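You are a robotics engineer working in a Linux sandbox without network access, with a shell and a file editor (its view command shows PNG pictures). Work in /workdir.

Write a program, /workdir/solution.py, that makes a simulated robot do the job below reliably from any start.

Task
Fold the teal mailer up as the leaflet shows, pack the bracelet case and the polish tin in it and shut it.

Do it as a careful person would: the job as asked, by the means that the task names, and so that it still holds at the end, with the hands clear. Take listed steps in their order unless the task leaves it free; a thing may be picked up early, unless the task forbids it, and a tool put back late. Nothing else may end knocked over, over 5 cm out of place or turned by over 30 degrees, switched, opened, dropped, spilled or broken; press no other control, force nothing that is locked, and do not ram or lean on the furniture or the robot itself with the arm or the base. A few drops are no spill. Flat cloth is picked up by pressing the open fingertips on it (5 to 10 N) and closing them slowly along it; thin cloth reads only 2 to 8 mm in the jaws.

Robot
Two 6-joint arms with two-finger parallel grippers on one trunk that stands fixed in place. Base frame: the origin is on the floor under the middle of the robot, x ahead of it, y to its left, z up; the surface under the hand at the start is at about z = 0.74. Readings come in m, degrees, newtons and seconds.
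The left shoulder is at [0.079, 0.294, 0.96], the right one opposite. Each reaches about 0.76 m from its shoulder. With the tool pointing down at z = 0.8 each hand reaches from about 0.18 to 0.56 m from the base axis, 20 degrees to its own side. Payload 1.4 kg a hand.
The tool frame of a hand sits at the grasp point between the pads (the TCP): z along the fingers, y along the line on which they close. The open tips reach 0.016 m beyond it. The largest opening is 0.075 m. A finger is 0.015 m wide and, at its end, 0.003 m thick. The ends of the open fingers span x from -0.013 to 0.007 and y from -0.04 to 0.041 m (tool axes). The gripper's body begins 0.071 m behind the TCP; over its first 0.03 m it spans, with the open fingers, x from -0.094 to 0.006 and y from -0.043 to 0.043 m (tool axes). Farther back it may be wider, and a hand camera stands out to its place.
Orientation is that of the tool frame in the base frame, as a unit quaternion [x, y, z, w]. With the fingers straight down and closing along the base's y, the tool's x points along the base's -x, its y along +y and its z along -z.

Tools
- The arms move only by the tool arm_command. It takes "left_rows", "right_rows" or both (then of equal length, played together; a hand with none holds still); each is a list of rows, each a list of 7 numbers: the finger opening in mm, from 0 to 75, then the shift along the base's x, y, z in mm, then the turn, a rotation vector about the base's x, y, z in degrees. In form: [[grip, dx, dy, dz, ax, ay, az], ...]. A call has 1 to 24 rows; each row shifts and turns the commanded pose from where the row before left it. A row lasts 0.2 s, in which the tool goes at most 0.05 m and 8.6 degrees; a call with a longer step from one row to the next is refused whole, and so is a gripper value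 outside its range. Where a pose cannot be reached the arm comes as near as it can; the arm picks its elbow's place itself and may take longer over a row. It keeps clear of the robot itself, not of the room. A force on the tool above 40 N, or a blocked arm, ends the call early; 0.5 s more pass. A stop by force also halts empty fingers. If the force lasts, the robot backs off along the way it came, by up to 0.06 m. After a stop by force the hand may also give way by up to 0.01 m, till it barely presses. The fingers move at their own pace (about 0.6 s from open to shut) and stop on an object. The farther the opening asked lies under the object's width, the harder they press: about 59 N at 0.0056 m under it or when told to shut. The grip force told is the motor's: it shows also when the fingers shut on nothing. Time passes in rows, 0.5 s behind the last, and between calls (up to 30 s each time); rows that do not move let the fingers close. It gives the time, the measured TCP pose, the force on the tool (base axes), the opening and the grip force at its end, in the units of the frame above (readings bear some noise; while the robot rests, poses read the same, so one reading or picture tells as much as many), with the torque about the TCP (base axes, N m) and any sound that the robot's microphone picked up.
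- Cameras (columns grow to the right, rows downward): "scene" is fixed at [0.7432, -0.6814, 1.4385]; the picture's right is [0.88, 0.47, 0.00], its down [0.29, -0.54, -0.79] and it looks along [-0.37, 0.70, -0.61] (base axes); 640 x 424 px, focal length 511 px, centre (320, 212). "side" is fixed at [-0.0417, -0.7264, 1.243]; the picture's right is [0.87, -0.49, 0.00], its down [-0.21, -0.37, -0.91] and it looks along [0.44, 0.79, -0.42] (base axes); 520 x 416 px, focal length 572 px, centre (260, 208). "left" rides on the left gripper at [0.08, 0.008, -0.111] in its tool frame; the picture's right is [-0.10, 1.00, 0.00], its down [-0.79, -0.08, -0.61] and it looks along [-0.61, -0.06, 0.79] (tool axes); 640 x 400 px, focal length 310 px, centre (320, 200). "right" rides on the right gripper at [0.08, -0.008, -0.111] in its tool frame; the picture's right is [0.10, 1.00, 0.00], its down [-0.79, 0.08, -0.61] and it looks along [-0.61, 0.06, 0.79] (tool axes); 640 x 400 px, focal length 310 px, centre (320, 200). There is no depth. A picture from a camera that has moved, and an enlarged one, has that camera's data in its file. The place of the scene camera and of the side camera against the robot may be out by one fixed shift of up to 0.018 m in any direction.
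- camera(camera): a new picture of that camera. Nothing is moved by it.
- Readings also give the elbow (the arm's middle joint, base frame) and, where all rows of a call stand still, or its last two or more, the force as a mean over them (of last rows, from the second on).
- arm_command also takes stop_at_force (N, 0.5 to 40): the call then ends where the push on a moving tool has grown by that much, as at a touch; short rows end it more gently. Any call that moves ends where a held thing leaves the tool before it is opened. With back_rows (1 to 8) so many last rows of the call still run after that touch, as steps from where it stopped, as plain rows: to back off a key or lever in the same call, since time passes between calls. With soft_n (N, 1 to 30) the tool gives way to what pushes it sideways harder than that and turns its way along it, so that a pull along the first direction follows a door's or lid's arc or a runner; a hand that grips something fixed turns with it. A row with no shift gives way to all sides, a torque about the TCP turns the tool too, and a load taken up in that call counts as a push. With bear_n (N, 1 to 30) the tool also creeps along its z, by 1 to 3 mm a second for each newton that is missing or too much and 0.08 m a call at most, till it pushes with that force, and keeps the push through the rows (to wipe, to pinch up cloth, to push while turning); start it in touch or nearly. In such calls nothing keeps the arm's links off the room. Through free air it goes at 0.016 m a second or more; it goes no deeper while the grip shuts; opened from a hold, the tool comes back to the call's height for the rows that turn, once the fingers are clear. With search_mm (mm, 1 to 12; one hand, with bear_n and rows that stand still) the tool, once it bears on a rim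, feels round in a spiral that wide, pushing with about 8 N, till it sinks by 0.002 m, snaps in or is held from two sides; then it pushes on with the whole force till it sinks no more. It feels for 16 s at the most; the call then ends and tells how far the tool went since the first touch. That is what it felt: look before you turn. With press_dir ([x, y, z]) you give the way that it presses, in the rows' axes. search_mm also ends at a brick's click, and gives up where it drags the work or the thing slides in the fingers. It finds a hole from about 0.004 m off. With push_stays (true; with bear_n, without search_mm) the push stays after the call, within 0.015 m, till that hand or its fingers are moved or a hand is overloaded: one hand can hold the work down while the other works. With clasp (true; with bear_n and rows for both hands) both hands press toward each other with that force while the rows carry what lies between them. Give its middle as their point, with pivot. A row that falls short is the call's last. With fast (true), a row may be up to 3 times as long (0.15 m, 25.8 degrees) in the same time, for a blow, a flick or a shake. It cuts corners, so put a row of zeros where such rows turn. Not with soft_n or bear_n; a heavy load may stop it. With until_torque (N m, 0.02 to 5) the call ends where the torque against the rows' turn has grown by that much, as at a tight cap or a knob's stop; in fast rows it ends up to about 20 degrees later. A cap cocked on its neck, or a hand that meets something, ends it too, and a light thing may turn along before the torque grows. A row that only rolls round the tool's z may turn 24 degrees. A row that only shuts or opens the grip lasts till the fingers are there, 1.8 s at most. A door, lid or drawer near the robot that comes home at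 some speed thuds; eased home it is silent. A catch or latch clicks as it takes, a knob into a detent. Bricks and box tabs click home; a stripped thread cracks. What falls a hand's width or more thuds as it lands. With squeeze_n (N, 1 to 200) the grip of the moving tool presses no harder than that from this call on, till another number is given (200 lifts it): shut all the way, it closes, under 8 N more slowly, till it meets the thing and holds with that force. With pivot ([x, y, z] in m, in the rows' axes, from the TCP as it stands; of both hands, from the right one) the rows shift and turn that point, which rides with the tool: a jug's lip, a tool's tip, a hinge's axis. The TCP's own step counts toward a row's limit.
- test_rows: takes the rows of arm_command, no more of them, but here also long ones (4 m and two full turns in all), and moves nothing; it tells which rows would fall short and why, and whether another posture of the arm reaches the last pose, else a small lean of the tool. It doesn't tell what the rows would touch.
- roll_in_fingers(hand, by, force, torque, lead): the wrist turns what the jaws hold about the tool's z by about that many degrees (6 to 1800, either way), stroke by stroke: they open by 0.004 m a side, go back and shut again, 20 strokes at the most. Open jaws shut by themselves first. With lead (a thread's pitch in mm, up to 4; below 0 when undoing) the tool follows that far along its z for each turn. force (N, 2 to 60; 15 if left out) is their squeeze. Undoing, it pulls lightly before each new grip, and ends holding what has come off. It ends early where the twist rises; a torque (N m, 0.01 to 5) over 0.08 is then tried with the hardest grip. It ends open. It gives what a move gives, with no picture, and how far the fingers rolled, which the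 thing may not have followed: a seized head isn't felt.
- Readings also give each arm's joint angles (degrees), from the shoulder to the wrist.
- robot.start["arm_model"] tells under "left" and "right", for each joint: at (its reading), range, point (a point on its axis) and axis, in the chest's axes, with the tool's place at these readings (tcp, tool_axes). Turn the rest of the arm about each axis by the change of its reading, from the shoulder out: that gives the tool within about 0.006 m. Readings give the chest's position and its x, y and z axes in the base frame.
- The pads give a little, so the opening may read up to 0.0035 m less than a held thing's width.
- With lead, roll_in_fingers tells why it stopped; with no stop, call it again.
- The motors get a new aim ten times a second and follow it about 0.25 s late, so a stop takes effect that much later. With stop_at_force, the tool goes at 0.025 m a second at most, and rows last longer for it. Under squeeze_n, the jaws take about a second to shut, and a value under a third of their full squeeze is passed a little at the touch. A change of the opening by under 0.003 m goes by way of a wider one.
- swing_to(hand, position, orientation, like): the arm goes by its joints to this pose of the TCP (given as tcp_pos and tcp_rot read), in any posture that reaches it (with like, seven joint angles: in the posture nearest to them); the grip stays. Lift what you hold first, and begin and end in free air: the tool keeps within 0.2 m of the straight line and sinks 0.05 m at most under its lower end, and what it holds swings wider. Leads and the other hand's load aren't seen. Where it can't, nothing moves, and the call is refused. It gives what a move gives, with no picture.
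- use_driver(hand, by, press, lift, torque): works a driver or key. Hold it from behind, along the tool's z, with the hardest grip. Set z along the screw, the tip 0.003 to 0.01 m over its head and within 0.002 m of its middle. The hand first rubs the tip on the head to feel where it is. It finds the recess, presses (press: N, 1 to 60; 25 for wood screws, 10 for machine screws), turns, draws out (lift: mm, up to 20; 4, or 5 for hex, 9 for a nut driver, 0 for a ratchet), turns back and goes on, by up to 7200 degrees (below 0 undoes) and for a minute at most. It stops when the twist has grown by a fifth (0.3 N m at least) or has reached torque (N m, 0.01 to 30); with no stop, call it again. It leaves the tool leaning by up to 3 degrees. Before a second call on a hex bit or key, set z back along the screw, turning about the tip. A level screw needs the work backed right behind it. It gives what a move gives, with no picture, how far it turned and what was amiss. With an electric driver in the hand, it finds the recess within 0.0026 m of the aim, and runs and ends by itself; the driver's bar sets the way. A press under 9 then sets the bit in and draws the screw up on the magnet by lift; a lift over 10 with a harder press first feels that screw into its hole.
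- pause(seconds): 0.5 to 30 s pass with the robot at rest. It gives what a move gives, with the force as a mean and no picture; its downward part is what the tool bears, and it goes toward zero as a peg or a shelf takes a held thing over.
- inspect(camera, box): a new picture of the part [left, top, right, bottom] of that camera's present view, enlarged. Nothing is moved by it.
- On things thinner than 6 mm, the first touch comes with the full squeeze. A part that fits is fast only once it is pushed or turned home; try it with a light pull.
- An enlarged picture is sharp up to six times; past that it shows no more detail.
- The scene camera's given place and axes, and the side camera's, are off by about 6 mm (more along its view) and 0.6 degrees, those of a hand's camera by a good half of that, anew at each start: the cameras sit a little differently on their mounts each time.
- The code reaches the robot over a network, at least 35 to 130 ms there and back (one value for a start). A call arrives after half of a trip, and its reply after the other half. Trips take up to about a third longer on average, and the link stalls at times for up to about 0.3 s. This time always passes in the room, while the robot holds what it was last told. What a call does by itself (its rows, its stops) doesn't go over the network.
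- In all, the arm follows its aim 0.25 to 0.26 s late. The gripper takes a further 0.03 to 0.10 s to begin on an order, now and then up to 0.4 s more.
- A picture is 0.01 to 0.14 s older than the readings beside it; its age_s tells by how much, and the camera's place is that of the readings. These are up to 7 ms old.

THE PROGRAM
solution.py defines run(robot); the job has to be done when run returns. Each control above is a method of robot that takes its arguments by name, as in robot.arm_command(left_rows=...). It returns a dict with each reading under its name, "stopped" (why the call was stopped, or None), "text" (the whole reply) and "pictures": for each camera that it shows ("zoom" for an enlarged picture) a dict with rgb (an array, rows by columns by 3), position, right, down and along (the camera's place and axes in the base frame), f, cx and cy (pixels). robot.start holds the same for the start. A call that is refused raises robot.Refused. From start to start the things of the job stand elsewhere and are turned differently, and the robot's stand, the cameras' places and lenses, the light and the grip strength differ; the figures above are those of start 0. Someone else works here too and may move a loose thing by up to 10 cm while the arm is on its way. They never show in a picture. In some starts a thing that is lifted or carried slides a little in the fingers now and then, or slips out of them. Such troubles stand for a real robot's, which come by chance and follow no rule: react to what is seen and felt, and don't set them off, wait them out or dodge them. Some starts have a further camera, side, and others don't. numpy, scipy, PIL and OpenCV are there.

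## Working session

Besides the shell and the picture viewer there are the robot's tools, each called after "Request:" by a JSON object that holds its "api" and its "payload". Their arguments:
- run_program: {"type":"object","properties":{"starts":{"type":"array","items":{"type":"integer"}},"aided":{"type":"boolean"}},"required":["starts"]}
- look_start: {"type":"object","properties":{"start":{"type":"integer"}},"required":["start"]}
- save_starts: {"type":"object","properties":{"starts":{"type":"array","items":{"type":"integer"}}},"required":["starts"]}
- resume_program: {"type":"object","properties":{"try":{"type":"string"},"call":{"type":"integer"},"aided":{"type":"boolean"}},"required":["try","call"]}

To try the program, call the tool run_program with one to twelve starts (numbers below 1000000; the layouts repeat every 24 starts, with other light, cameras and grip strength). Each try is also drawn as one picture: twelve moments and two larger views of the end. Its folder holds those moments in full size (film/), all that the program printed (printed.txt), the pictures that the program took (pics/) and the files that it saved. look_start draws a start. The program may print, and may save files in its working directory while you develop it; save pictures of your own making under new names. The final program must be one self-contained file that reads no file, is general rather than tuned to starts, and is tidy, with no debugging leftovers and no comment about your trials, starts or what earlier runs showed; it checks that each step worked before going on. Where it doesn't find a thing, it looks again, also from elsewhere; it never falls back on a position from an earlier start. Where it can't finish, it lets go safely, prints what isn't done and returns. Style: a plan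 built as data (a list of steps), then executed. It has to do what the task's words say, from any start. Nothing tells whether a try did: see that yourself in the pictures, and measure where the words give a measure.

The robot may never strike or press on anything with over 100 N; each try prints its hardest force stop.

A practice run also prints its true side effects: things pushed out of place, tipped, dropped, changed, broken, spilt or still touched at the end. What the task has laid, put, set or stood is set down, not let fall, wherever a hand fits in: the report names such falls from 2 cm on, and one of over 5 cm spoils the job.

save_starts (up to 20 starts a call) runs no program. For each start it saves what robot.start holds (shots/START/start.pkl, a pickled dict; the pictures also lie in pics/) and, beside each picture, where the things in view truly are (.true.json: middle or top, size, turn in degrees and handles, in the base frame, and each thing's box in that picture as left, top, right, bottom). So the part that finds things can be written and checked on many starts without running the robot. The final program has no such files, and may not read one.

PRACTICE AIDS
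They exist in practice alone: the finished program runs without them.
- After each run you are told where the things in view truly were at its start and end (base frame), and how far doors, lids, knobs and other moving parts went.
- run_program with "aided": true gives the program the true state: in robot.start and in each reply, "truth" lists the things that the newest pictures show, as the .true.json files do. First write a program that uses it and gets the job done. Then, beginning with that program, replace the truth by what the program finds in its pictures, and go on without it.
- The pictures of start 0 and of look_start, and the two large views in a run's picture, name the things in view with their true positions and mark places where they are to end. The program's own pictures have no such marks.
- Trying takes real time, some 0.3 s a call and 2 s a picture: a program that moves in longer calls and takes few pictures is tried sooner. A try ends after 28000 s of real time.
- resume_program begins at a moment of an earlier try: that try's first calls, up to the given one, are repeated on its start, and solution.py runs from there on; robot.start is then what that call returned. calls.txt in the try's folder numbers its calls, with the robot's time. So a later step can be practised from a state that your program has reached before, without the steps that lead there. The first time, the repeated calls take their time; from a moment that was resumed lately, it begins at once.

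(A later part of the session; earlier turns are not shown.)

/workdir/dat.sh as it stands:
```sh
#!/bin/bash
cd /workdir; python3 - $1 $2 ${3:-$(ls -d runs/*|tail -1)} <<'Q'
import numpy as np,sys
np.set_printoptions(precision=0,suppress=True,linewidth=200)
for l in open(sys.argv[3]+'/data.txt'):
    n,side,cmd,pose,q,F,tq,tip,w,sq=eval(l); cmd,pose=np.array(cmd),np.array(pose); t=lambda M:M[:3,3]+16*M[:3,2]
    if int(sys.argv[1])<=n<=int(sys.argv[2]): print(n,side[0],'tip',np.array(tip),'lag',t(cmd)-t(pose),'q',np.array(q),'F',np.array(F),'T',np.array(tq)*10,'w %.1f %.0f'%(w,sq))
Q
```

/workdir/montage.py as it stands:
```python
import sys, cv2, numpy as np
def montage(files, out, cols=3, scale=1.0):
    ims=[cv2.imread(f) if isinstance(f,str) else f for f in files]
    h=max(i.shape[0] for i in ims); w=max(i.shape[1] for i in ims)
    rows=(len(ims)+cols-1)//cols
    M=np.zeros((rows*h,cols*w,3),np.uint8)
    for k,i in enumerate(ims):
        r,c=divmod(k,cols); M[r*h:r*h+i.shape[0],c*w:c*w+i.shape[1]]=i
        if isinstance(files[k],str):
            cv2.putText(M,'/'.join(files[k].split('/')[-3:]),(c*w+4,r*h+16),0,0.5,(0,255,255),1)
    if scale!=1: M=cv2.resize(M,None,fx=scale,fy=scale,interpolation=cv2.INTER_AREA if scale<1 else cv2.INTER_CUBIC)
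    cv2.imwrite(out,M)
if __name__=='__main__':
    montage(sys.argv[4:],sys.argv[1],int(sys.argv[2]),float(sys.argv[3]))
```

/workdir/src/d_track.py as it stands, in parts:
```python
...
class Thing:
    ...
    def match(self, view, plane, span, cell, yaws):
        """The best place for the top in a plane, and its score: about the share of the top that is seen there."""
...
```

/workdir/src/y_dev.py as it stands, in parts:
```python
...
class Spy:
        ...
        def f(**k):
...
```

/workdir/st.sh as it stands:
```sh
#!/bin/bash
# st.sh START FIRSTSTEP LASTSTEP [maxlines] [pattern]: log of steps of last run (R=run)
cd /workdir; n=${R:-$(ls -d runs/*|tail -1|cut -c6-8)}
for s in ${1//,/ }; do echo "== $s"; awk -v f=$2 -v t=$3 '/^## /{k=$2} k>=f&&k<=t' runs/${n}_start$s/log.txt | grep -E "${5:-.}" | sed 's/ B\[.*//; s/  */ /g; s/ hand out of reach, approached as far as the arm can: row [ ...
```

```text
truly, parts that move: teal mailer right back ear turns from 90 (shut) to 0 (open) degrees: 0 at the start, -10.6 to 155.7 on the way, 89.5 at the end; teal mailer right lid wing turns from 90 (shut) to 0 (open) degrees: 0 at the start, 0 to 172 on the way, 100.6 at the end; teal mailer right side turns from 90 (shut) to 0 (open) degrees: 0 at the start, -0.1 to 145.9 on the way, 90.1 at the end; teal mailer lid turns from 90 (shut) to 0 (open) degrees: -0 at the start, -0.9 to 94.8 on the way, 94.7 at the end; teal mailer back wall turns from 90 (shut) to 0 (open) degrees: -0 at the start, -10.8 to 90.5 on the way, 88 at the end; teal mailer lid flap turns from 90 (shut) to 0 (open) degrees: 0 at the start, 0 to 117.9 on the way, 85.1 at the end; teal mailer right front ear turns from 90 (shut) to 0 (open) degrees: 0 at the start, -10.4 to 159.2 on the way, 89.6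 at the end; teal mailer left lid wing turns from 90 (shut) to 0 (open) degrees: 0 at the start, 0 to 164.8 on the way, 96.2 at the end

start 4: the program ran to its end; ended at 906 s after 648 calls; force stops 0; side effects: none; picture: runs/077_start4/film.png
truly, at the start (base frame, m): teal mailer middle [0.482, 0.081, 0.741], turned 165.0 degrees; bracelet case middle [0.533, 0.311, 0.75], turned -148.0 degrees; teal mailer inside top [0.481, 0.08, 0.742], turned 165.0 degrees; polish tin middle [0.366, -0.295, 0.748], turned 25.0 degrees; teal mailer right lid wing middle [0.333, -0.071, 0.741], turned to 0.0 degrees (shut 90.0, open 0.0); teal mailer lid flap middle [0.412, -0.177, 0.741], turned to -0.0 degrees (shut 90.0, open 0.0); teal mailer lid middle [0.434, -0.095, 0.741], turned to -0.0 degrees (shut 90.0, open 0.0); teal mailer right back ear middle [0.347, 0.023, 0.741], turned to 0.0 degrees (shut 90.0, open 0.0); teal mailer back wall middle [0.457, -0.009, 0.741], turned to -0.0 degrees (shut 90.0, open 0.0); teal mailer left lid wing middle [0.533, -0.125, 0.741], turned to 0.0 degrees (shut 90.0, open 0.0); teal mailer right side middle [0.371, 0.111, 0.741], turned to 0.0 degrees (shut 90.0, open 0.0); teal mailer left back ear middle [0.568, -0.037, 0.741], turned to 0.0 degrees (shut 90.0, open 0.0); teal mailer left side middle [0.592, 0.051, 0.741], turned to -0.0 degrees (shut 90.0, open 0.0); teal mailer right front ear middle [0.395, 0.199, 0.741], turned to -0.0 degrees (shut 90.0, open 0.0); teal mailer front wall middle [0.506, 0.171, 0.741], turned to -0.0 degrees (shut 90.0, open 0.0); teal mailer inner wall middle [0.522, 0.23, 0.741], turned to -0.0 degrees (shut 90.0, open 0.0)
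truly, at the end (base frame, m): teal mailer middle [0.403, 0.16, 0.741], turned -179.0 degrees; teal mailer wall top middle [0.401, 0.222, 0.798], turned to 94.5 degrees (shut 90.0, open 0.0); teal mailer front wall middle [0.401, 0.225, 0.77], turned to 89.5 degrees (shut 90.0, open 0.0); teal mailer inner wall middle [0.401, 0.219, 0.77], turned to 84.8 degrees (shut 90.0, open 0.0); teal mailer lid flap middle [0.401, 0.216, 0.769], turned to 86.0 degrees (shut 90.0, open 0.0); teal mailer lid middle [0.403, 0.154, 0.796], turned to 94.0 degrees (shut 90.0, open 0.0); teal mailer right lid wing middle [0.324, 0.155, 0.775], turned to 100.7 degrees (shut 90.0, open 0.0); teal mailer right side middle [0.317, 0.158, 0.77], turned to 89.7 degrees (shut 90.0, open 0.0); teal mailer left side middle [0.488, 0.162, 0.77], turned to 90.8 degrees (shut 90.0, open 0.0); teal mailer right back ear middle [0.347, 0.096, 0.769], turned to 89.5 degrees (shut 90.0, open 0.0); teal mailer back wall middle [0.404, 0.094, 0.77], turned to 88.0 degrees (shut 90.0, open 0.0); copper face plate middle [0.5, -0.65, 0.747], turned -90.0 degrees
truly, parts that move: teal mailer right lid wing turns from 90 (shut) to 0 (open) degrees: 0 at the start, -0.1 to 171.1 on the way, 100.7 at the end; teal mailer lid flap turns from 90 (shut) to 0 (open) degrees: -0 at the start, -0 to 118.8 on the way, 86 at the end; teal mailer lid turns from 90 (shut) to 0 (open) degrees: -0 at the start, -0.7 to 94.8 on the way, 94 at the end; teal mailer right back ear turns from 90 (shut) to 0 (open) degrees: 0 at the start, -9.8 to 153.5 on the way, 89.5 at the end; teal mailer back wall turns from 90 (shut) to 0 (open) degrees: -0 at the start, -10.9 to 90.5 on the way, 88 at the end; teal mailer left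 lid wing turns from 90 (shut) to 0 (open) degrees: 0 at the start, 0 to 168.8 on the way, 99.8 at the end; teal mailer right side turns from 90 (shut) to 0 (open) degrees: 0 at the start, 0 to 145.5 on the way, 89.7 at the end; teal mailer left back ear turns from 90 (shut) to 0 (open) degrees: 0 at the start, -3.2 to 150.3 on the way, 89.6 at the end

start 5: the program ran to its end; ended at 879 s after 662 calls; force stops 0; side effects: none; picture: runs/077_start5/film.png
truly, at the start (base frame, m): teal mailer middle [0.37, 0.046, 0.741], turned -3.0 degrees; bracelet case middle [0.614, 0.385, 0.748], turned 66.0 degrees; teal mailer inside top [0.37, 0.047, 0.742], turned -3.0 degrees; polish tin middle [0.549, -0.308, 0.748], turned 100.0 degrees; teal mailer back wall middle [0.374, 0.139, 0.741], turned to -0.0 degrees (shut 90.0, open 0.0); teal mailer lid middle [0.378, 0.228, 0.741], turned to 0.0 degrees (shut 90.0, open 0.0); teal mailer left back ear middle [0.26, 0.143, 0.741], turned to 0.0 degrees (shut 90.0, open 0.0); teal mailer left lid wing middle [0.275, 0.237, 0.741], turned to 0.0 degrees (shut 90.0, open 0.0); teal mailer right back ear middle [0.488, 0.132, 0.741], turned to 0.0 degrees (shut 90.0, open 0.0); teal mailer right lid wing middle [0.482, 0.227, 0.741], turned to 0.0 degrees (shut 90.0, open 0.0); teal mailer lid flap middle [0.382, 0.314, 0.741], turned to -0.0 degrees (shut 90.0, open 0.0); teal mailer left side middle [0.256, 0.051, 0.741], turned to -0.0 degrees (shut 90.0, open 0.0); teal mailer right side middle [0.484, 0.041, 0.741], turned to -0.0 degrees (shut 90.0, open 0.0); teal mailer front wall middle [0.366, -0.047, 0.741], turned to -0.0 degrees (shut 90.0, open 0.0); teal mailer left front ear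 middle [0.252, -0.04, 0.741], turned to -0.0 degrees (shut 90.0, open 0.0); teal mailer wall top middle [0.364, -0.078, 0.741], turned to -0.0 degrees (shut 90.0, open 0.0)
truly, at the end (base frame, m): teal mailer wall top middle [0.404, -0.208, 0.798], turned to 89.2 degrees (shut 90.0, open 0.0); teal mailer front wall middle [0.404, -0.21, 0.77], turned to 89.5 degrees (shut 90.0, open 0.0); teal mailer inner wall middle [0.404, -0.205, 0.77], turned to 90.0 degrees (shut 90.0, open 0.0); teal mailer lid flap middle [0.404, -0.202, 0.767], turned to 85.1 degrees (shut 90.0, open 0.0); teal mailer lid middle [0.408, -0.14, 0.795], turned to 94.8 degrees (shut 90.0, open 0.0); teal mailer left lid wing middle [0.329, -0.137, 0.774], turned to 98.3 degrees (shut 90.0, open 0.0); teal mailer left side middle [0.322, -0.14, 0.77], turned to 89.7 degrees (shut 90.0, open 0.0); teal mailer right lid wing middle [0.488, -0.148, 0.774], turned to 97.1 degrees (shut 90.0, open 0.0); teal mailer right side middle [0.494, -0.151, 0.77], turned to 89.7 degrees (shut 90.0, open 0.0); teal mailer left back ear middle [0.355, -0.08, 0.769], turned to 89.5 degrees (shut 90.0, open 0.0); teal mailer back wall middle [0.412, -0.08, 0.77], turned to 88.0 degrees (shut 90.0, open 0.0); copper face plate middle [0.45, -0.6, 0.747], turned -90.0 degrees
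truly, parts that move: teal mailer back wall turns from 90 (shut) to 0 (open) degrees: -0 at the start, -10.6 to 90.5 on the way, 88 at the end; teal mailer lid turns from 90 (shut) to 0 (open) degrees: 0 at the start, -0.5 to 94.8 on the way, 94.8 at the end; teal mailer left back ear turns from 90 (shut) to 0 (open) degrees: 0 at the start, -4.2 to 151.6 on the way, 89.5 at the end; teal mailer left lid wing turns from 90 (shut) to 0 (open) degrees: 0 at the start, 0 to 168.5 on the way, 98.3 at the end; teal mailer right back ear turns from 90 (shut) to 0 (open) degrees: 0 at the start, -2.8 to 158.6 on the way, 89.5 at the end; teal mailer right lid wing turns from 90 (shut) to 0 (open) degrees: 0 at the start, 0 to 164.1 on the way, 97.1 at the end; teal mailer lid flap turns from 90 (shut) to 0 (open) degrees: -0 at the start, -0 to 117.7 on the way, 85.1 at the end; teal mailer left side turns from 90 (shut) to 0 (open) degrees: -0 at the start, -0 to 141.3 on the way, 89.7 at the end

start 6: the program ran to its end; ended at 426 s after 347 calls; force stops 2, the hardest at 40 N; side effects: none; picture: runs/077_start6/film.png
truly, at the start (base frame, m): teal mailer middle [0.503, 0.014, 0.741], turned 158.0 degrees; bracelet case middle [0.576, 0.343, 0.748], turned 15.0 degrees; teal mailer inside top [0.503, 0.013, 0.742], turned 158.0 degrees; polish tin middle [0.442, -0.44, 0.748], turned -177.0 degrees; teal mailer right lid wing middle [0.336, -0.119, 0.741], turned to 0.0 degrees (shut 90.0, open 0.0); teal mailer lid flap middle [0.401, -0.234, 0.741], turned to -0.0 degrees (shut 90.0, open 0.0); teal mailer lid middle [0.434, -0.155, 0.741], turned to -0.0 degrees (shut 90.0, open 0.0); teal mailer right back ear middle [0.363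, -0.027, 0.741], turned to 0.0 degrees (shut 90.0, open 0.0); teal mailer back wall middle [0.468, -0.072, 0.741], turned to -0.0 degrees (shut 90.0, open 0.0); teal mailer left lid wing middle [0.528, -0.198, 0.741], turned to 0.0 degrees (shut 90.0, open 0.0); teal mailer right side middle [0.397, 0.058, 0.741], turned to -0.0 degrees (shut 90.0, open 0.0); teal mailer left back ear middle [0.574, -0.114, 0.741], turned to 0.0 degrees (shut 90.0, open 0.0); teal mailer right front ear middle [0.432, 0.142, 0.741], turned to -0.0 degrees (shut 90.0, open 0.0); teal mailer left side middle [0.609, -0.03, 0.741], turned to -0.0 degrees (shut 90.0, open 0.0); teal mailer front wall middle [0.539, 0.1, 0.741], turned to -0.0 degrees (shut 90.0, open 0.0)
truly, at the end (base frame, m): teal mailer middle [0.465, 0.005, 0.741], turned 178.0 degrees; bracelet case middle [0.576, 0.343, 0.748], turned 15.0 degrees; teal mailer inside top [0.465, 0.003, 0.742], turned 178.0 degrees; polish tin middle [0.405, 0.349, 0.748], turned -118.0 degrees; teal mailer right side middle [0.377, 0.008, 0.77], turned to 86.1 degrees (shut 90.0, open 0.0); teal mailer right front ear middle [0.381, 0.1, 0.769], turned to 0.0 degrees (shut 90.0, open 0.0); teal mailer lid flap middle [0.454, -0.263, 0.751], turned to 0.3 degrees (shut 90.0, open 0.0); teal mailer front wall middle [0.469, 0.098, 0.741], turned to -0.1 degrees (shut 90.0, open 0.0); teal mailer right lid wing middle [0.354, -0.177, 0.746], turned to 0.3 degrees (shut 90.0, open 0.0); teal mailer wall top middle [0.47, 0.129, 0.741], turned to 0.4 degrees (shut 90.0, open 0.0); teal mailer right back ear middle [0.373, -0.083, 0.769], turned to -0.8 degrees (shut 90.0, open 0.0); teal mailer inner wall middle [0.471, 0.159,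 0.741], turned to 0.1 degrees (shut 90.0, open 0.0); teal mailer back wall middle [0.461, -0.088, 0.741], turned to -0.2 degrees (shut 90.0, open 0.0); teal mailer left side middle [0.578, 0.0, 0.75], turned to 18.0 degrees (shut 90.0, open 0.0); teal mailer lid middle [0.458, -0.178, 0.745], turned to 4.2 degrees (shut 90.0, open 0.0); teal mailer left front ear middle [0.582, 0.092, 0.75], turned to 0.4 degrees (shut 90.0, open 0.0)
truly, parts that move: teal mailer right lid wing turns from 90 (shut) to 0 (open) degrees: 0 at the start, 0 to 0.3 on the way, 0.3 at the end; teal mailer lid flap turns from 90 (shut) to 0 (open) degrees: -0 at the start, -0 to 0.4 on the way, 0.3 at the end; teal mailer lid turns from 90 (shut) to 0 (open) degrees: -0 at the start, -0.3 to 18.1 on the way, 4.2 at the end; teal mailer right back ear turns from 90 (shut) to 0 (open) degrees: 0 at the start, -12.5 to 0.1 on the way, -0.8 at the end; teal mailer back wall turns from 90 (shut) to 0 (open) degrees: -0 at the start, -19.8 to 5.8 on the way, -0.2 at the end; teal mailer left lid wing turns from 90 (shut) to 0 (open) degrees: 0 at the start, 0 to 33.5 on the way, 16.3 at the end; teal mailer right side turns from 90 (shut) to 0 (open) degrees: -0 at the start, -4.4 to 146.8 on the way, 86.1 at the end; teal mailer left back ear turns from 90 (shut) to 0 (open) degrees: 0 at the start, 0 to 1 on the way, 0.7 at the end
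FAILED 5 fold the far side up the left hand did not get to its place

start 7: the program ran to its end; ended at 850 s after 633 calls; force stops 0; side effects: none; picture: runs/077_start7/film.png
truly, at the start (base frame, m): teal mailer middle [0.482, -0.027, 0.741], turned 160.0 degrees; bracelet case middle [0.528, 0.293, 0.748], turned -37.0 degrees; teal mailer inside top [0.481, -0.028, 0.742], turned 160.0 degrees; polish tin middle [0.57, -0.374, 0.748], turned -124.0 degrees; teal mailer lid flap middle [0.392, -0.28, 0.741], turned to -0.0 degrees (shut 90.0, open 0.0); teal mailer right lid wing middle [0.322, -0.168, 0.741], turned to 0.0 degrees (shut 90.0, open 0.0); teal mailer lid middle [0.421, -0.199, 0.741], turned to -0.0 degrees (shut 90.0, open 0.0); copper face plate middle [0.5, -0.7, 0.747], turned -90.0 degrees
truly, at the end (base frame, m): teal mailer wall top middle [0.407, 0.206, 0.798], turned to 88.9 degrees (shut 90.0, open 0.0); teal mailer front wall middle [0.407, 0.208, 0.77], turned to 89.5 degrees (shut 90.0, open 0.0); teal mailer inner wall middle [0.407, 0.203, 0.77], turned to 90.4 degrees (shut 90.0, open 0.0); teal mailer lid flap middle [0.407, 0.2, 0.77], turned to 86.2 degrees (shut 90.0, open 0.0); teal mailer right lid wing middle [0.329, 0.141, 0.775], turned to 101.9 degrees (shut 90.0, open 0.0); teal mailer right side middle [0.321, 0.144, 0.77], turned to 89.7 degrees (shut 90.0, open 0.0); teal mailer lid middle [0.407, 0.138, 0.796], turned to 93.7 degrees (shut 90.0, open 0.0); teal mailer left lid wing middle [0.486, 0.141, 0.775], turned to 99.6 degrees (shut 90.0, open 0.0); teal mailer left side middle [0.493, 0.143, 0.77], turned to 90.3 degrees (shut 90.0, open 0.0); teal mailer right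 back ear middle [0.35, 0.081, 0.769], turned to 89.5 degrees (shut 90.0, open 0.0); teal mailer back wall middle [0.407, 0.078, 0.77], turned to 88.0 degrees (shut 90.0, open 0.0); copper face plate middle [0.5, -0.7, 0.747], turned -90.0 degrees
truly, parts that move: teal mailer lid flap turns from 90 (shut) to 0 (open) degrees: -0 at the start, -0 to 120 on the way, 86.2 at the end; teal mailer right lid wing turns from 90 (shut) to 0 (open) degrees: 0 at the start, 0 to 172 on the way, 101.9 at the end; teal mailer lid turns from 90 (shut) to 0 (open) degrees: -0 at the start, -0.6 to 93.7 on the way, 93.7 at the end; teal mailer right front ear turns from 90 (shut) to 0 (open) degrees: -0 at the start, -9.6 to 147.9 on the way, 89.6 at the end; teal mailer right side turns from 90 (shut) to 0 (open) degrees: -0 at the start, -0 to 145.6 on the way, 89.7 at the end; teal mailer left lid wing turns from 90 (shut) to 0 (open) degrees: 0 at the start, 0 to 168.4 on the way, 99.6 at the end; teal mailer front wall turns from 90 (shut) to 0 (open) degrees: -0 at the start, -0.1 to 90.9 on the way, 89.5 at the end; teal mailer wall top turns from 90 (shut) to 0 (open) degrees: -0 at the start, -0 to 102.1 on the way, 88.9 at the end

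start 8: the program ran to its end; ended at 907 s after 641 calls; force stops 0; side effects: none; picture: runs/077_start8/film.png
truly, at the start (base frame, m): teal mailer middle [0.421, 0.046, 0.741], turned 167.0 degrees; bracelet case middle [0.548, 0.357, 0.748], turned -2.0 degrees; teal mailer inside top [0.421, 0.045, 0.742], turned 167.0 degrees; polish tin middle [0.363, -0.313, 0.748], turned 94.0 degrees; teal mailer right front ear middle [0.331, 0.161, 0.741], turned to -0.0 degrees (shut 90.0, open 0.0); teal mailer right lid wing middle [0.277, -0.111, 0.741], turned to 0.0 degrees (shut 90.0, open 0.0); teal mailer right back ear middle [0.289, -0.017, 0.741], turned to 0.0 degrees (shut 90.0, open 0.0); teal mailer right side middle [0.309, 0.072, 0.741], turned to -0.0 degrees (shut 90.0, open 0.0); teal mailer lid middle [0.379, -0.132, 0.741], turned to -0.0 degrees (shut 90.0, open 0.0); teal mailer back wall middle [0.399, -0.045, 0.741], turned to -0.0 degrees (shut 90.0, open 0.0); teal mailer front wall middle [0.442, 0.137, 0.741], turned to -0.0 degrees (shut 90.0, open 0.0); teal mailer wall top middle [0.449, 0.167, 0.741], turned to -0.0 degrees (shut 90.0, open 0.0); teal mailer inner wall middle [0.456, 0.196, 0.741], turned to -0.0 degrees (shut 90.0, open 0.0); teal mailer lid flap middle [0.359, -0.215, 0.741], turned to -0.0 degrees (shut 90.0, open 0.0); teal mailer left lid wing middle [0.479, -0.159, 0.741], turned to 0.0 degrees (shut 90.0, open 0.0); teal mailer left back ear middle [0.511, -0.069, 0.741], turned to 0.0 degrees (shut 90.0, open 0.0)
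truly, at the end (base frame, m): teal mailer wall top middle [0.441, 0.185, 0.798], turned to 88.3 degrees (shut 90.0, open 0.0); teal mailer front wall middle [0.441, 0.187, 0.77], turned to 89.5 degrees (shut 90.0, open 0.0); teal mailer inner wall middle [0.441, 0.182, 0.77], turned to 91.0 degrees (shut 90.0, open 0.0); teal mailer right lid wing middle [0.361, 0.122, 0.774], turned to 102.1 degrees (shut 90.0, open 0.0); teal mailer right side middle [0.353, 0.125, 0.77], turned to 89.7 degrees (shut 90.0, open 0.0); teal mailer lid middle [0.439, 0.117, 0.795], turned to 94.7 degrees (shut 90.0, open 0.0); teal mailer left side middle [0.525, 0.12, 0.77], turned to 91.1 degrees (shut 90.0, open 0.0); teal mailer right back ear middle [0.38, 0.063, 0.769], turned to 90.8 degrees (shut 90.0, open 0.0); teal mailer back wall middle [0.437, 0.057, 0.77], turned to 88.1 degrees (shut 90.0, open 0.0); copper face plate middle [0.5, -0.65, 0.747], turned -90.0 degrees
truly, parts that move: teal mailer right front ear turns from 90 (shut) to 0 (open) degrees: -0 at the start, -8.8 to 154 on the way, 89.6 at the end; teal mailer right lid wing turns from 90 (shut) to 0 (open) degrees: 0 at the start, 0 to 172 on the way, 102.1 at the end; teal mailer right back ear turns from 90 (shut) to 0 (open) degrees: 0 at the start, -9.1 to 156.8 on the way, 90.8 at the end; teal mailer right side turns from 90 (shut) to 0 (open) degrees: -0 at the start, -0 to 145.2 on the way, 89.7 at the end; teal mailer lid turns from 90 (shut) to 0 (open) degrees: -0 at the start, -0.9 to 94.7 on the way, 94.7 at the end; teal mailer back wall turns from 90 (shut) to 0 (open) degrees: -0 at the start, -14.1 to 90.5 on the way, 88.1 at the end; teal mailer front wall turns from 90 (shut) to 0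 (open) degrees: -0 at the start, -0.3 to 90.6 on the way, 89.5 at the end; teal mailer wall top turns from 90 (shut) to 0 (open) degrees: -0 at the start, -0 to 99.2 on the way, 88.3 at the end

start 12: the program ran to its end; ended at 928 s after 685 calls; force stops 0; side effects: none; picture: runs/077_start12/film.png
truly, at the start (base frame, m): teal mailer middle [0.465, -0.106, 0.741], turned -22.0 degrees; bracelet case middle [0.559, 0.333, 0.748], turned -121.0 degrees; teal mailer inside top [0.466, -0.105, 0.742], turned -22.0 degrees; polish tin middle [0.396, -0.386, 0.748], turned -83.0 degrees; teal mailer left front ear middle [0.325, -0.147, 0.741], turned to -0.0 degrees (shut 90.0, open 0.0); teal mailer wall top middle [0.418, -0.221, 0.741], turned to -0.0 degrees (shut 90.0, open 0.0); teal mailer front wall middle [0.43, -0.192, 0.741], turned to -0.0 degrees (shut 90.0, open 0.0); teal mailer inner wall middle [0.407, -0.249, 0.741], turned to -0.0 degrees (shut 90.0, open 0.0); teal mailer left side middle [0.359, -0.062, 0.741], turned to -0.0 degrees (shut 90.0, open 0.0); teal mailer right front ear middle [0.537, -0.234, 0.741], turned to -0.0 degrees (shut 90.0, open 0.0); teal mailer left back ear middle [0.394, 0.022, 0.741], turned to 0.0 degrees (shut 90.0, open 0.0); teal mailer back wall middle [0.501, -0.019, 0.741], turned to -0.0 degrees (shut 90.0, open 0.0); teal mailer right side middle [0.571, -0.149, 0.741], turned to -0.0 degrees (shut 90.0, open 0.0); teal mailer right back ear middle [0.606, -0.064, 0.741], turned to 0.0 degrees (shut 90.0, open 0.0); teal mailer left lid wing middle [0.439, 0.106, 0.741], turned to 0.0 degrees (shut 90.0, open 0.0); teal mailer lid middle [0.534, 0.063, 0.741], turned to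 -0.0 degrees (shut 90.0, open 0.0)
truly, at the end (base frame, m): teal mailer middle [0.407, -0.146, 0.741], turned 1.0 degrees; teal mailer wall top middle [0.408, -0.208, 0.798], turned to 90.2 degrees (shut 90.0, open 0.0); teal mailer front wall middle [0.408, -0.21, 0.77], turned to 89.5 degrees (shut 90.0, open 0.0); teal mailer inner wall middle [0.408, -0.205, 0.77], turned to 89.0 degrees (shut 90.0, open 0.0); teal mailer lid flap middle [0.408, -0.202, 0.768], turned to 85.5 degrees (shut 90.0, open 0.0); teal mailer right front ear middle [0.465, -0.207, 0.769], turned to 89.6 degrees (shut 90.0, open 0.0); teal mailer left lid wing middle [0.329, -0.144, 0.774], turned to 102.1 degrees (shut 90.0, open 0.0); teal mailer left side middle [0.322, -0.147, 0.77], turned to 90.7 degrees (shut 90.0, open 0.0); teal mailer lid middle [0.407, -0.14, 0.795], turned to 94.4 degrees (shut 90.0, open 0.0); teal mailer right lid wing middle [0.487, -0.142, 0.774], turned to 97.0 degrees (shut 90.0, open 0.0); teal mailer right side middle [0.494, -0.144, 0.77], turned to 89.6 degrees (shut 90.0, open 0.0); teal mailer back wall middle [0.407, -0.08, 0.77], turned to 88.1 degrees (shut 90.0, open 0.0); teal mailer right back ear middle [0.463, -0.083, 0.769], turned to 90.0 degrees (shut 90.0, open 0.0); copper face plate middle [0.45, -0.7, 0.747], turned -90.0 degrees; leaflet middle [0.737, -0.156, 0.873], turned -99.0 degrees
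truly, parts that move: teal mailer left front ear turns from 90 (shut) to 0 (open) degrees: -0 at the start, -8.5 to 152.3 on the way, 89.6 at the end; teal mailer wall top turns from 90 (shut) to 0 (open) degrees: -0 at the start, -0 to 99.9 on the way, 90.2 at the end; teal mailer front wall turns from 90 (shut) to 0 (open) degrees: -0 at the start, -0.1 to 90.9 on the way, 89.5 at the end; teal mailer inner wall turns from 90 (shut) to 0 (open) degrees: -0 at the start, -0.1 to 105.9 on the way, 89 at the end; teal mailer left side turns from 90 (shut) to 0 (open) degrees: -0 at the start, -0.1 to 145 on the way, 90.7 at the end; teal mailer right front ear turns from 90 (shut) to 0 (open) degrees: -0 at the start, -2.5 to 154.2 on the way, 89.6 at the end; teal mailer left back ear turns from 90 (shut) to 0 (open) degrees: 0 at the start, -8.7 to 159.5 on the way, 90 at the end; teal mailer back wall turns from 90 (shut) to 0 (open) degrees: -0 at the start, -11 to 90.5 on the way, 88.1 at the end
```

```bash
cd /workdir; ./st.sh 17 1 1 30;  ./st.sh 17 24 24 50 'thing|!!|\[[0-9]+\] '; ./st.sh 6 2 5 90 | grep -vE "shapes|saved"
```

```text
== 17
## 1 set the case and the tin aside t=13
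 thing bra 0.86 [383 289] err [-3 12 0] tilt 0
 thing pol 0.85 [ 344 -488] err [11 0 0] tilt 0
 thing bra 0.83 [386 280] err [0 3 0] tilt 0
 thing bra 0.82 [387 279] err [1 2 0] tilt 0
 in hand 0.8 [-0.2 -1.2 0 ] 41.4
44 >> set F [ 1 -0 4] tip [ 56 -457 7] w 41.4
 thing bra 0.83 [422 375] err [-3 10 0] tilt 0
 thing pol 0.85 [ 349 -488] err [16 0 0] tilt 0
 thing pol 0.85 [ 351 -487] err [18 1 0] tilt 0
 in hand 0.8 [ 2.4 -0.6 -0 ] 50.2
66 >> set F [1 1 5] tip [128 -82 9] w 50.2
 thing pol 0.85 [340 -2] err [ 8 7 -2] tilt 0
 thing pol 0.85 [342 -7] err [10 2 -2] tilt 0
 thing pol 0.85 [341 -10] err [ 9 -1 -2] tilt 0
 [82] stopped in row 10 (left hand): the held thing left the tool; the commanded pose is now the measured one
!! trouble the fingers do not hold the polish tin
92 scene 0.94
92 side 0.77
 shapes [170.9]
 [94] left OOR joint 4 at its end (1 is at the shoulder); short by 0.03 m and 0.0 degrees)
97 scene 0.93
97 side 0.78
97 left 0.92
 shapes [263.6]
 thing bra 0.70 [413 316] err [-12 -49 0] tilt 0
 thing pol 0.80 [377 162] err [7 8 0] tilt 0
 thing pol 0.82 [376 159] err [6 5 0] tilt 0
 thing pol 0.82 [374 157] err [4 3 0] tilt 0
 in hand 0.8 [-2.6 0.4 0 ] 50.2
== 17
 thing bra 0.57 [426 370] err [1 5 0] tilt 0
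 thing bra 0.81 [425 374] err [0 9 0] tilt 0
 thing bra 0.82 [426 374] err [1 9 0] tilt 0
!! trouble the fingers do not hold the bracelet case
 thing bra 0.88 [425 341] err [ 1 -1 0] tilt 0
 thing bra 0.83 [425 346] err [1 4 0] tilt 0
 thing bra 0.80 [424 346] err [0 4 0] tilt 0
 [622] stopped in row 2 (left hand): the force on the tool passed its limit at 40 N (the readings are from after the stop); the commanded pose is now 
!! trouble stopped in row 2 (left hand): the force on the tool passed its limit at 40 N (the readings are from after the stop); the commanded pose is 
 thing bra 0.88 [423 317] err [ 2 -1 0] tilt 0
 thing bra 0.86 [422 324] err [1 6 0] tilt 0
 thing bra 0.84 [422 324] err [1 6 0] tilt 0
!! trouble the fingers do not hold the bracelet case
 thing bra 0.88 [425 326] err [ 2 -2 0] tilt 0
 thing bra 0.85 [425 333] err [2 5 0] tilt 0
 thing bra 0.84 [425 333] err [2 5 0] tilt 0
!! trouble the fingers do not hold the bracelet case
 thing bra 0.88 [430 341] err [ 2 -1 0] tilt 0
 thing bra 0.86 [430 348] err [2 6 0] tilt 0
 thing bra 0.85 [429 349] err [1 7 0] tilt 0
!! trouble the fingers do not hold the bracelet case
!! FAILED 24 pack the bracelet case the fingers do not hold the bracelet case
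== 6
## 2 square the blank t=70
76 left 0.92
78 right 0.89
90 scene 0.98
92 left 0.94
94 right 0.92
106 scene 0.98
## 3 fold the near side up t=118
108 left 0.87
115 left 0.96
 scan ns 2.5 true 17.4 margin 1.8
116 scene 0.98
 scan ns 12.5 true 17.4 margin 1.0
117 side 0.91
 scan ns 15.0 true 17.4 margin 20.7
122 left 0.89 ns=17/18~1
129 >> peak ns=147 nfe=-12 nbe=-12 F [ 4 -1 6] tip [ 18 -43 20] w 74.7
132 left 0.90 nfe=-1/0~0 nbe=-1/0~0
 scan ns 87.5 true 86.8 margin 39.9
## 4 lift the far wing t=168
138 left 0.87 ns=87/87~0
 [143] left OOR joint 4 at its end (1 is at the shoulder); short by 0.005 m and 1.0 degrees)
146 >> hoisted fw=32 ns=82 lid=15 bw=-16 tilt 33 F [ 2 -1 -1] tip [ 25 -33 130] w 0.9
 [148] left OOR joint 4 at its end (1 is at the shoulder); short by 0.003 m and 4.0 degrees)
152 right 0.84 bw=-3/-0~0 lid=2/-0~0 ns=87/89~1 fs=8/8~1
 scan fw 7.5 true 16.0 margin 5.0
153 scene 0.85
 scan fw 7.5 true 16.0 margin 5.1
154 side 0.87
 scan fw 12.5 true 16.0 margin 14.3
 resync left 5.7 3.4
160 left 0.78 fw=2/7~2
168 >> hoisted fw=34 ns=82 lid=18 bw=-20 tilt 34 F [ 7 -3 -1] tip [ 23 -32 133] w 1.5
173 right 0.78 bw=-6/-0~0 lid=5/-0~0 ns=87/87~1
 scan fw 10.0 true 16.6 margin 2.7
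174 scene 0.88 bw=-6/-0~0 lid=5/-0~0
 scan fw 10.0 true 16.6 margin 2.8
175 side 0.83 bw=-6/-0~0 lid=5/-0~0
 scan fw 15.0 true 16.6 margin 12.7
## 5 fold the far side up t=226
 [176] right OOR the arm can't take that pose from this posture; short by 0.008 m and 0.0 degrees)
181 left 0.53 bw=0/-0~0 lid=5/-0~0 fs=0/9~0 fw=16/13~2
189 >> hoisted ns=71 fs=45 bw=6 fw=26 lid=8 tilt 45 F [14 -4 -0] tip [ 21 -28 144] w 1.1
 [190] right OOR the arm can't take that pose from this posture; short by 0.03 m and 0.0 degrees)
194 left 0.83 bw=-0/-0~0 lid=5/-0~0 ns=87/88~0 fw=16/10~1
 scan fs 12.5 true 22.7 margin 12.6
 [195] right OOR the arm can't take that pose from this posture; short by 0.01 m and 1.0 degrees)
200 left 0.00 lid=5/-0~0 fs=12/12~3 fw=16/10~1
201 scene 0.00 lid=5/-0~0 fw=16/10~1
202 side 0.00 lid=5/-0~0 fw=16/10~1
 search 0.3 [ -3 470 52]
204 scene 0.68 lid=5/-2~2 fw=16/11~3
205 left 0.00 lid=5/-2~2 fw=16/11~3
!! trouble the fingers did not take the near side
 [215] right OOR the arm can't take that pose from this posture; short by 0.01 m and 0.0 degrees)
218 scene 0.95 fw=16/12~3
218 side 0.84
 resync left 14.6 2.8
224 scene 0.92 fs=17/16~1
224 side 0.85
224 left 0.93
 [227] stopped in row 6 (right hand): the force on the tool passed its limit at 40 N (the readings are from after the stop); the commanded pose is now
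!! trouble stopped in row 6 (right hand): the force on the tool passed its limit at 40 N (the readings are from after the stop); the commanded pose is
236 scene 0.94
236 side 0.68
241 scene 0.93
241 side 0.65
241 left 0.96
 [245] left OOR the arm can't take that pose from this posture; short by 0.009 m and 4.0 degrees)
 [246] left OOR the arm can't take that pose from this posture; short by 0.012 m and 5.0 degrees)
 [247] left OOR the arm can't take that pose from this posture; short by 0.013 m and 5.0 degrees)
 [248] left OOR the arm can't take that pose from this posture; short by 0.011 m and 4.0 degrees)
249 left 0.82
 [250] left OOR the arm can't take that pose from this posture; short by 0.021 m and 3.0 degrees)
 [251] left OOR the arm can't take that pose from this posture; short by 0.024 m and 3.0 degrees)
 [252] left OOR the arm can't take that pose from this posture; short by 0.022 m and 3.0 degrees)
 [253] left OOR the arm can't take that pose from this posture; short by 0.022 m and 3.0 degrees)
!! trouble the left hand did not get to its place
 [255] left OOR the arm can't take that pose from this posture; short by 0.026 m and 0.0 degrees)
 [256] left OOR the arm can't take that pose from this posture; short by 0.026 m and 0.0 degrees)
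 [257] left OOR the arm can't take that pose from this posture; short by 0.018 m and 0.0 degrees)
 [258] left OOR the arm can't take that pose from this posture; short by 0.033 m and 1.0 degrees)
```

```bash
cd /workdir; ./st.sh 17 1 1 70 | tail -n +31 | grep -E 'thing|!!|\[[0-9]+\] |set'; ./st.sh 17 24 24 12; grep -E "edge" runs/077_start{6,17}/log.txt | cut -c1-120; grep -E "^(90|106|138|152|160|173|181|194) " runs/077_start6/log.txt | grep -oE "^[0-9]+|B\[.*" | paste - - ; ./dat.sh 134 151 runs/077_start6 | cut -c1-150; ls runs/077_start17/ | grep -E "^v[0-9]*_set" | tr '\n' ' '
```

```text
123 >> set F [-1 -1 11] tip [ 49 -480 16] w 50.2
 thing pol 0.60 [434 407] err [ 5 12 -12] tilt 38
== 17
## 24 pack the bracelet case t=805
 thing bra 0.57 [426 370] err [1 5 0] tilt 0
 thing bra 0.81 [425 374] err [0 9 0] tilt 0
 thing bra 0.82 [426 374] err [1 9 0] tilt 0
!! trouble the fingers do not hold the bracelet case
605 scene 0.90
605 side 0.74
 shapes [164]
 resync left 30.7 4.0
611 scene 0.91 bw=41/41~0
611 side 0.78
611 left 0.91
runs/077_start6/log.txt:   edge 344.8 [[345.1 345.7 342.4 343.3 345.2]
runs/077_start17/log.txt:   edge 258.4 [[258.5 413.4 259.1 257.2 258.6 259. ]
90	B[ -8. 448.  29.] err[ 0. -7.  5.]
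106	B[ -1. 436.  29.] err[ 0. -6.  6.]
138	B[ -2. 444.  28.] err[ 1. -8.  4.] d[ 1. -3. -1.] 0.3
152	B[ -1. 440.  28.] err[ 2. -7. 11.] TILT 1 d[ 1. 10. -6.] 2.0
160	B[ -1. 440.  28.] err[ 1. -6.  7.] TILT 2 d[ 1. -3. -3.] 1.0
173	B[  0. 441.  28.] err[ 1. -6. 11.] TILT 1 d[ 4.  2. -2.] 0.8
181	B[  0. 446.  31.] err[ 1. -9.  6.] d[3. 5. 1.] 0.9
194	B[  1. 448.  32.] err[  1. -10.   7.] d[-1. -1. -0.] 1.4
134 r tip [-97. 189.  12.] lag [-0. -1. -4.] q [ 10.  58.  68.  48.  63. -76.] F [ 4. -0. -0.] T [-0.  1.  0.] w 0.0 38
135 r tip [-96. 189.   9.] lag [ 1. -2. -5.] q [ 10.  58.  69.  48.  63. -76.] F [-0.  1.  1.] T [-1. -0.  0.] w 0.0 38
136 r tip [-96. 189.   6.] lag [ -1.  -6. -53.] q [ 10.  59.  68.  48.  63. -75.] F [-12.  -3.  20.] T [-1. -1.  0.] w 0.0 38
137 l tip [ 87. -33.  86.] lag [-1.  1.  2.] q [ 34.  20. 114.  28.  67. -52.] F [ 4. -2. -0.] T [1. 0. 0.] w 39.7 0
139 l tip [ 85. -31.  29.] lag [-2.  2. -1.] q [ 34.  28. 118.  15.  67. -52.] F [-1.  1.  2.] T [1. 1. 0.] w 39.7 0
140 l tip [ 88. -34.  27.] lag [-2.  1. -1.] q [ 34.  28. 118.  15.  67. -52.] F [ 2. -0.  1.] T [0. 0. 0.] w 39.7 0
141 l tip [ 88. -34.  26.] lag [-2.  1.  1.] q [ 34.  28. 119.  14.  66. -52.] F [-4.  1. -0.] T [-0. -0.  1.] w 1.0 52
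142 l tip [ 88. -34.  26.] lag [-2.  1.  1.] q [ 34.  28. 119.  14.  66. -52.] F [-2. -1.  1.] T [-0. -1.  0.] w 1.0 53
143 l tip [ 25. -34. 129.] lag [-5. -0.  8.] q [ 25.  55.  49.  85.  55. -62.] F [-17.   9.  -2.] T [ -7. -11.  -7.] w 1.0 53
144 l tip [ 25. -33. 130.] lag [-6.  2.  7.] q [ 25.  55.  49.  85.  55. -62.] F [-1.  1.  0.] T [-3. -7. -6.] w 0.9 53
147 r tip [-102.  190.   86.] lag [2. 1. 4.] q [ 10.  52.  61.  60.  64. -75.] F [-0. -1. -2.] T [-0. -1.  0.] w 0.0 38
148 l tip [ 26. -31. 131.] lag [-59.   0. -98.] q [ 25.  55.  49.  85.  54. -62.] F [ 2. -1.  0.] T [-0. -3. -1.] w 1.1 53
149 l tip [ 91. -31.  30.] lag [ 6.  2. -2.] q [ 34.  29. 116.  18.  64. -50.] F [0. 0. 1.] T [-0.  0. -0.] w 1.1 53
150 l tip [ 92. -31.  30.] lag [ 6.  2. -2.] q [ 34.  29. 116.  19.  64. -50.] F [ 1. -0. -0.] T [ 0. -0.  0.] w 40.0 0
151 l tip [ 99. -32.  89.] lag [ 7. -1.  1.] q [ 34.  22. 110.  33.  63. -49.] F [-5.  2. -1.] T [-0. -1. -0.] w 40.0 0
v044_set.png v066_set.png v123_set.png 
```

View /workdir/runs/077_start6/film.png

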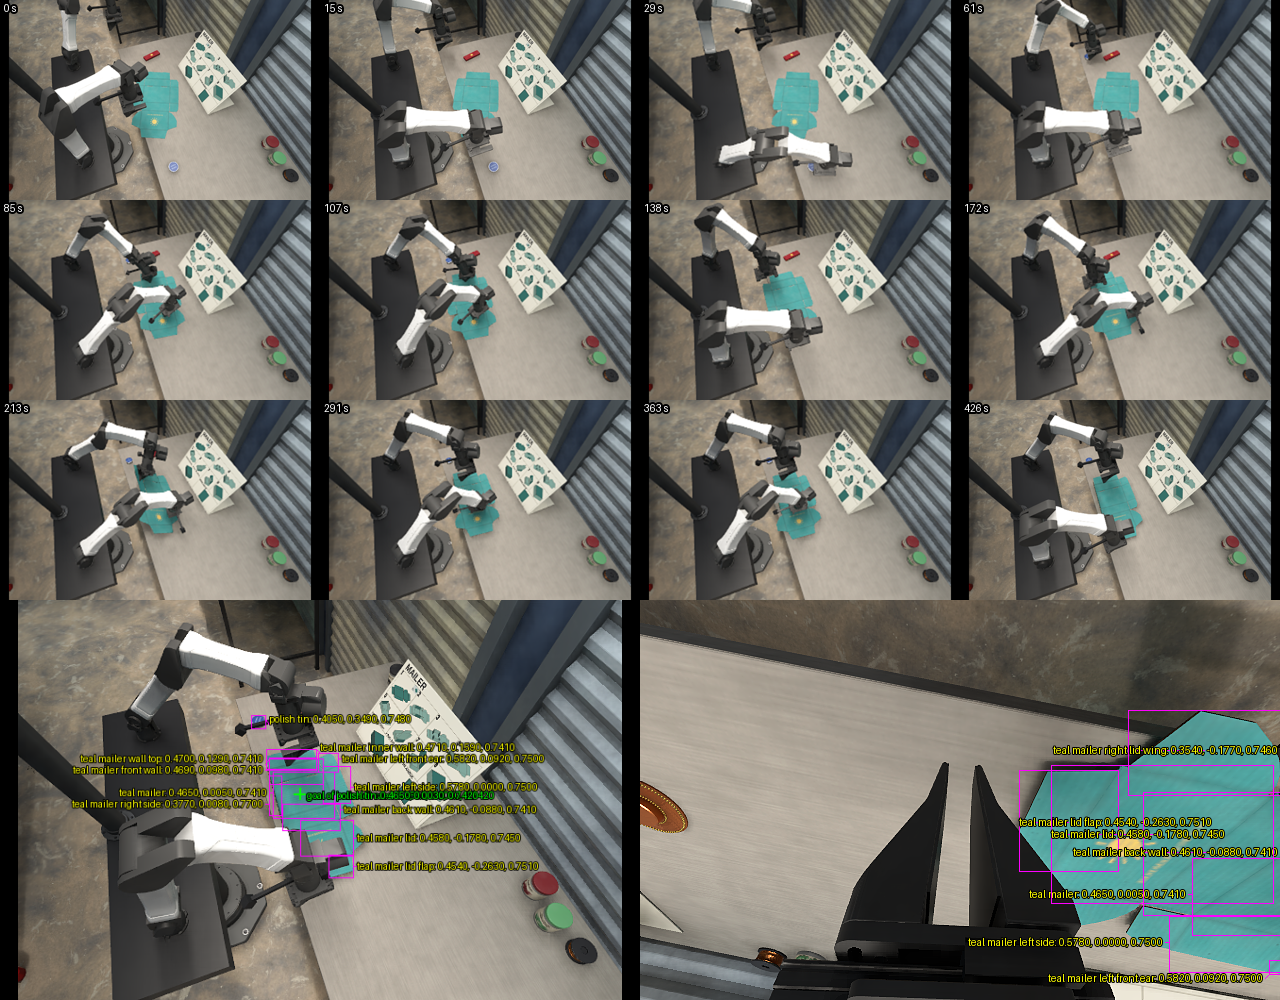

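```bash
cd /workdir; python3 - <<'P'
import re,os
d='runs/077_start17/'
calls=[l.split() for l in open(d+'calls.txt') if re.match(r'\s*\d+ ',l)]
pc=[c[0] for c in calls if c[3] in('camera','inspect')]
pics=sorted([f for f in os.listdir(d+'pics') if f.endswith('png')],key=lambda f:int(f.split('_')[0]))
print(len(pc),len(pics),pics[:6],pc[:4])
off=len(pics)-len(pc)
print([(c,p) for c,p in zip(pc,pics[off:]) if 95<=int(c)<=126])
P
grep -n "def gap" -A8 src/a_geom.py
```

```text
217 221 ['000_scene.png', '000_left.png', '000_right.png', '000_side.png', '001_scene.png', '002_side.png'] ['1', '2', '3', '4']
[('95', '110_zoom.png'), ('96', '111_zoom.png'), ('97', '112_left.png'), ('98', '113_scene.png'), ('99', '114_side.png'), ('100', '115_left.png'), ('101', '116_right.png'), ('102', '117_scene.png'), ('103', '118_side.png'), ('104', '119_left.png'), ('105', '120_right.png'), ('107', '122_left.png'), ('109', '124_left.png'), ('117', '134_left.png'), ('123', '141_zoom.png')]
67:def gap(points, point):
68-    """Level distance from the convex hull of some points to another; below zero inside."""
69-    return -cv2.pointPolygonTest(cv2.convexHull(np.float32(points[:, :2])), (float(point[0]), float(point[1])), True)
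70-
71-
72-def hand(at, bulk, along=-Z, side=None, opening=0):
73-    """Tool pose with the fingertips at a point, pointing along a direction, the wrist's bulk towards another.
74-
75-    With a side, it is the pad of the finger on that side that lies at the point.
```

```bash
cd /workdir; d=runs/077_start17/pics; python3 montage.py pics/m.png 3 0.7 $d/113_scene.png $d/114_side.png $d/115_left.png $d/116_right.png $d/134_left.png $d/141_zoom.png
```

```text
(no output)
```

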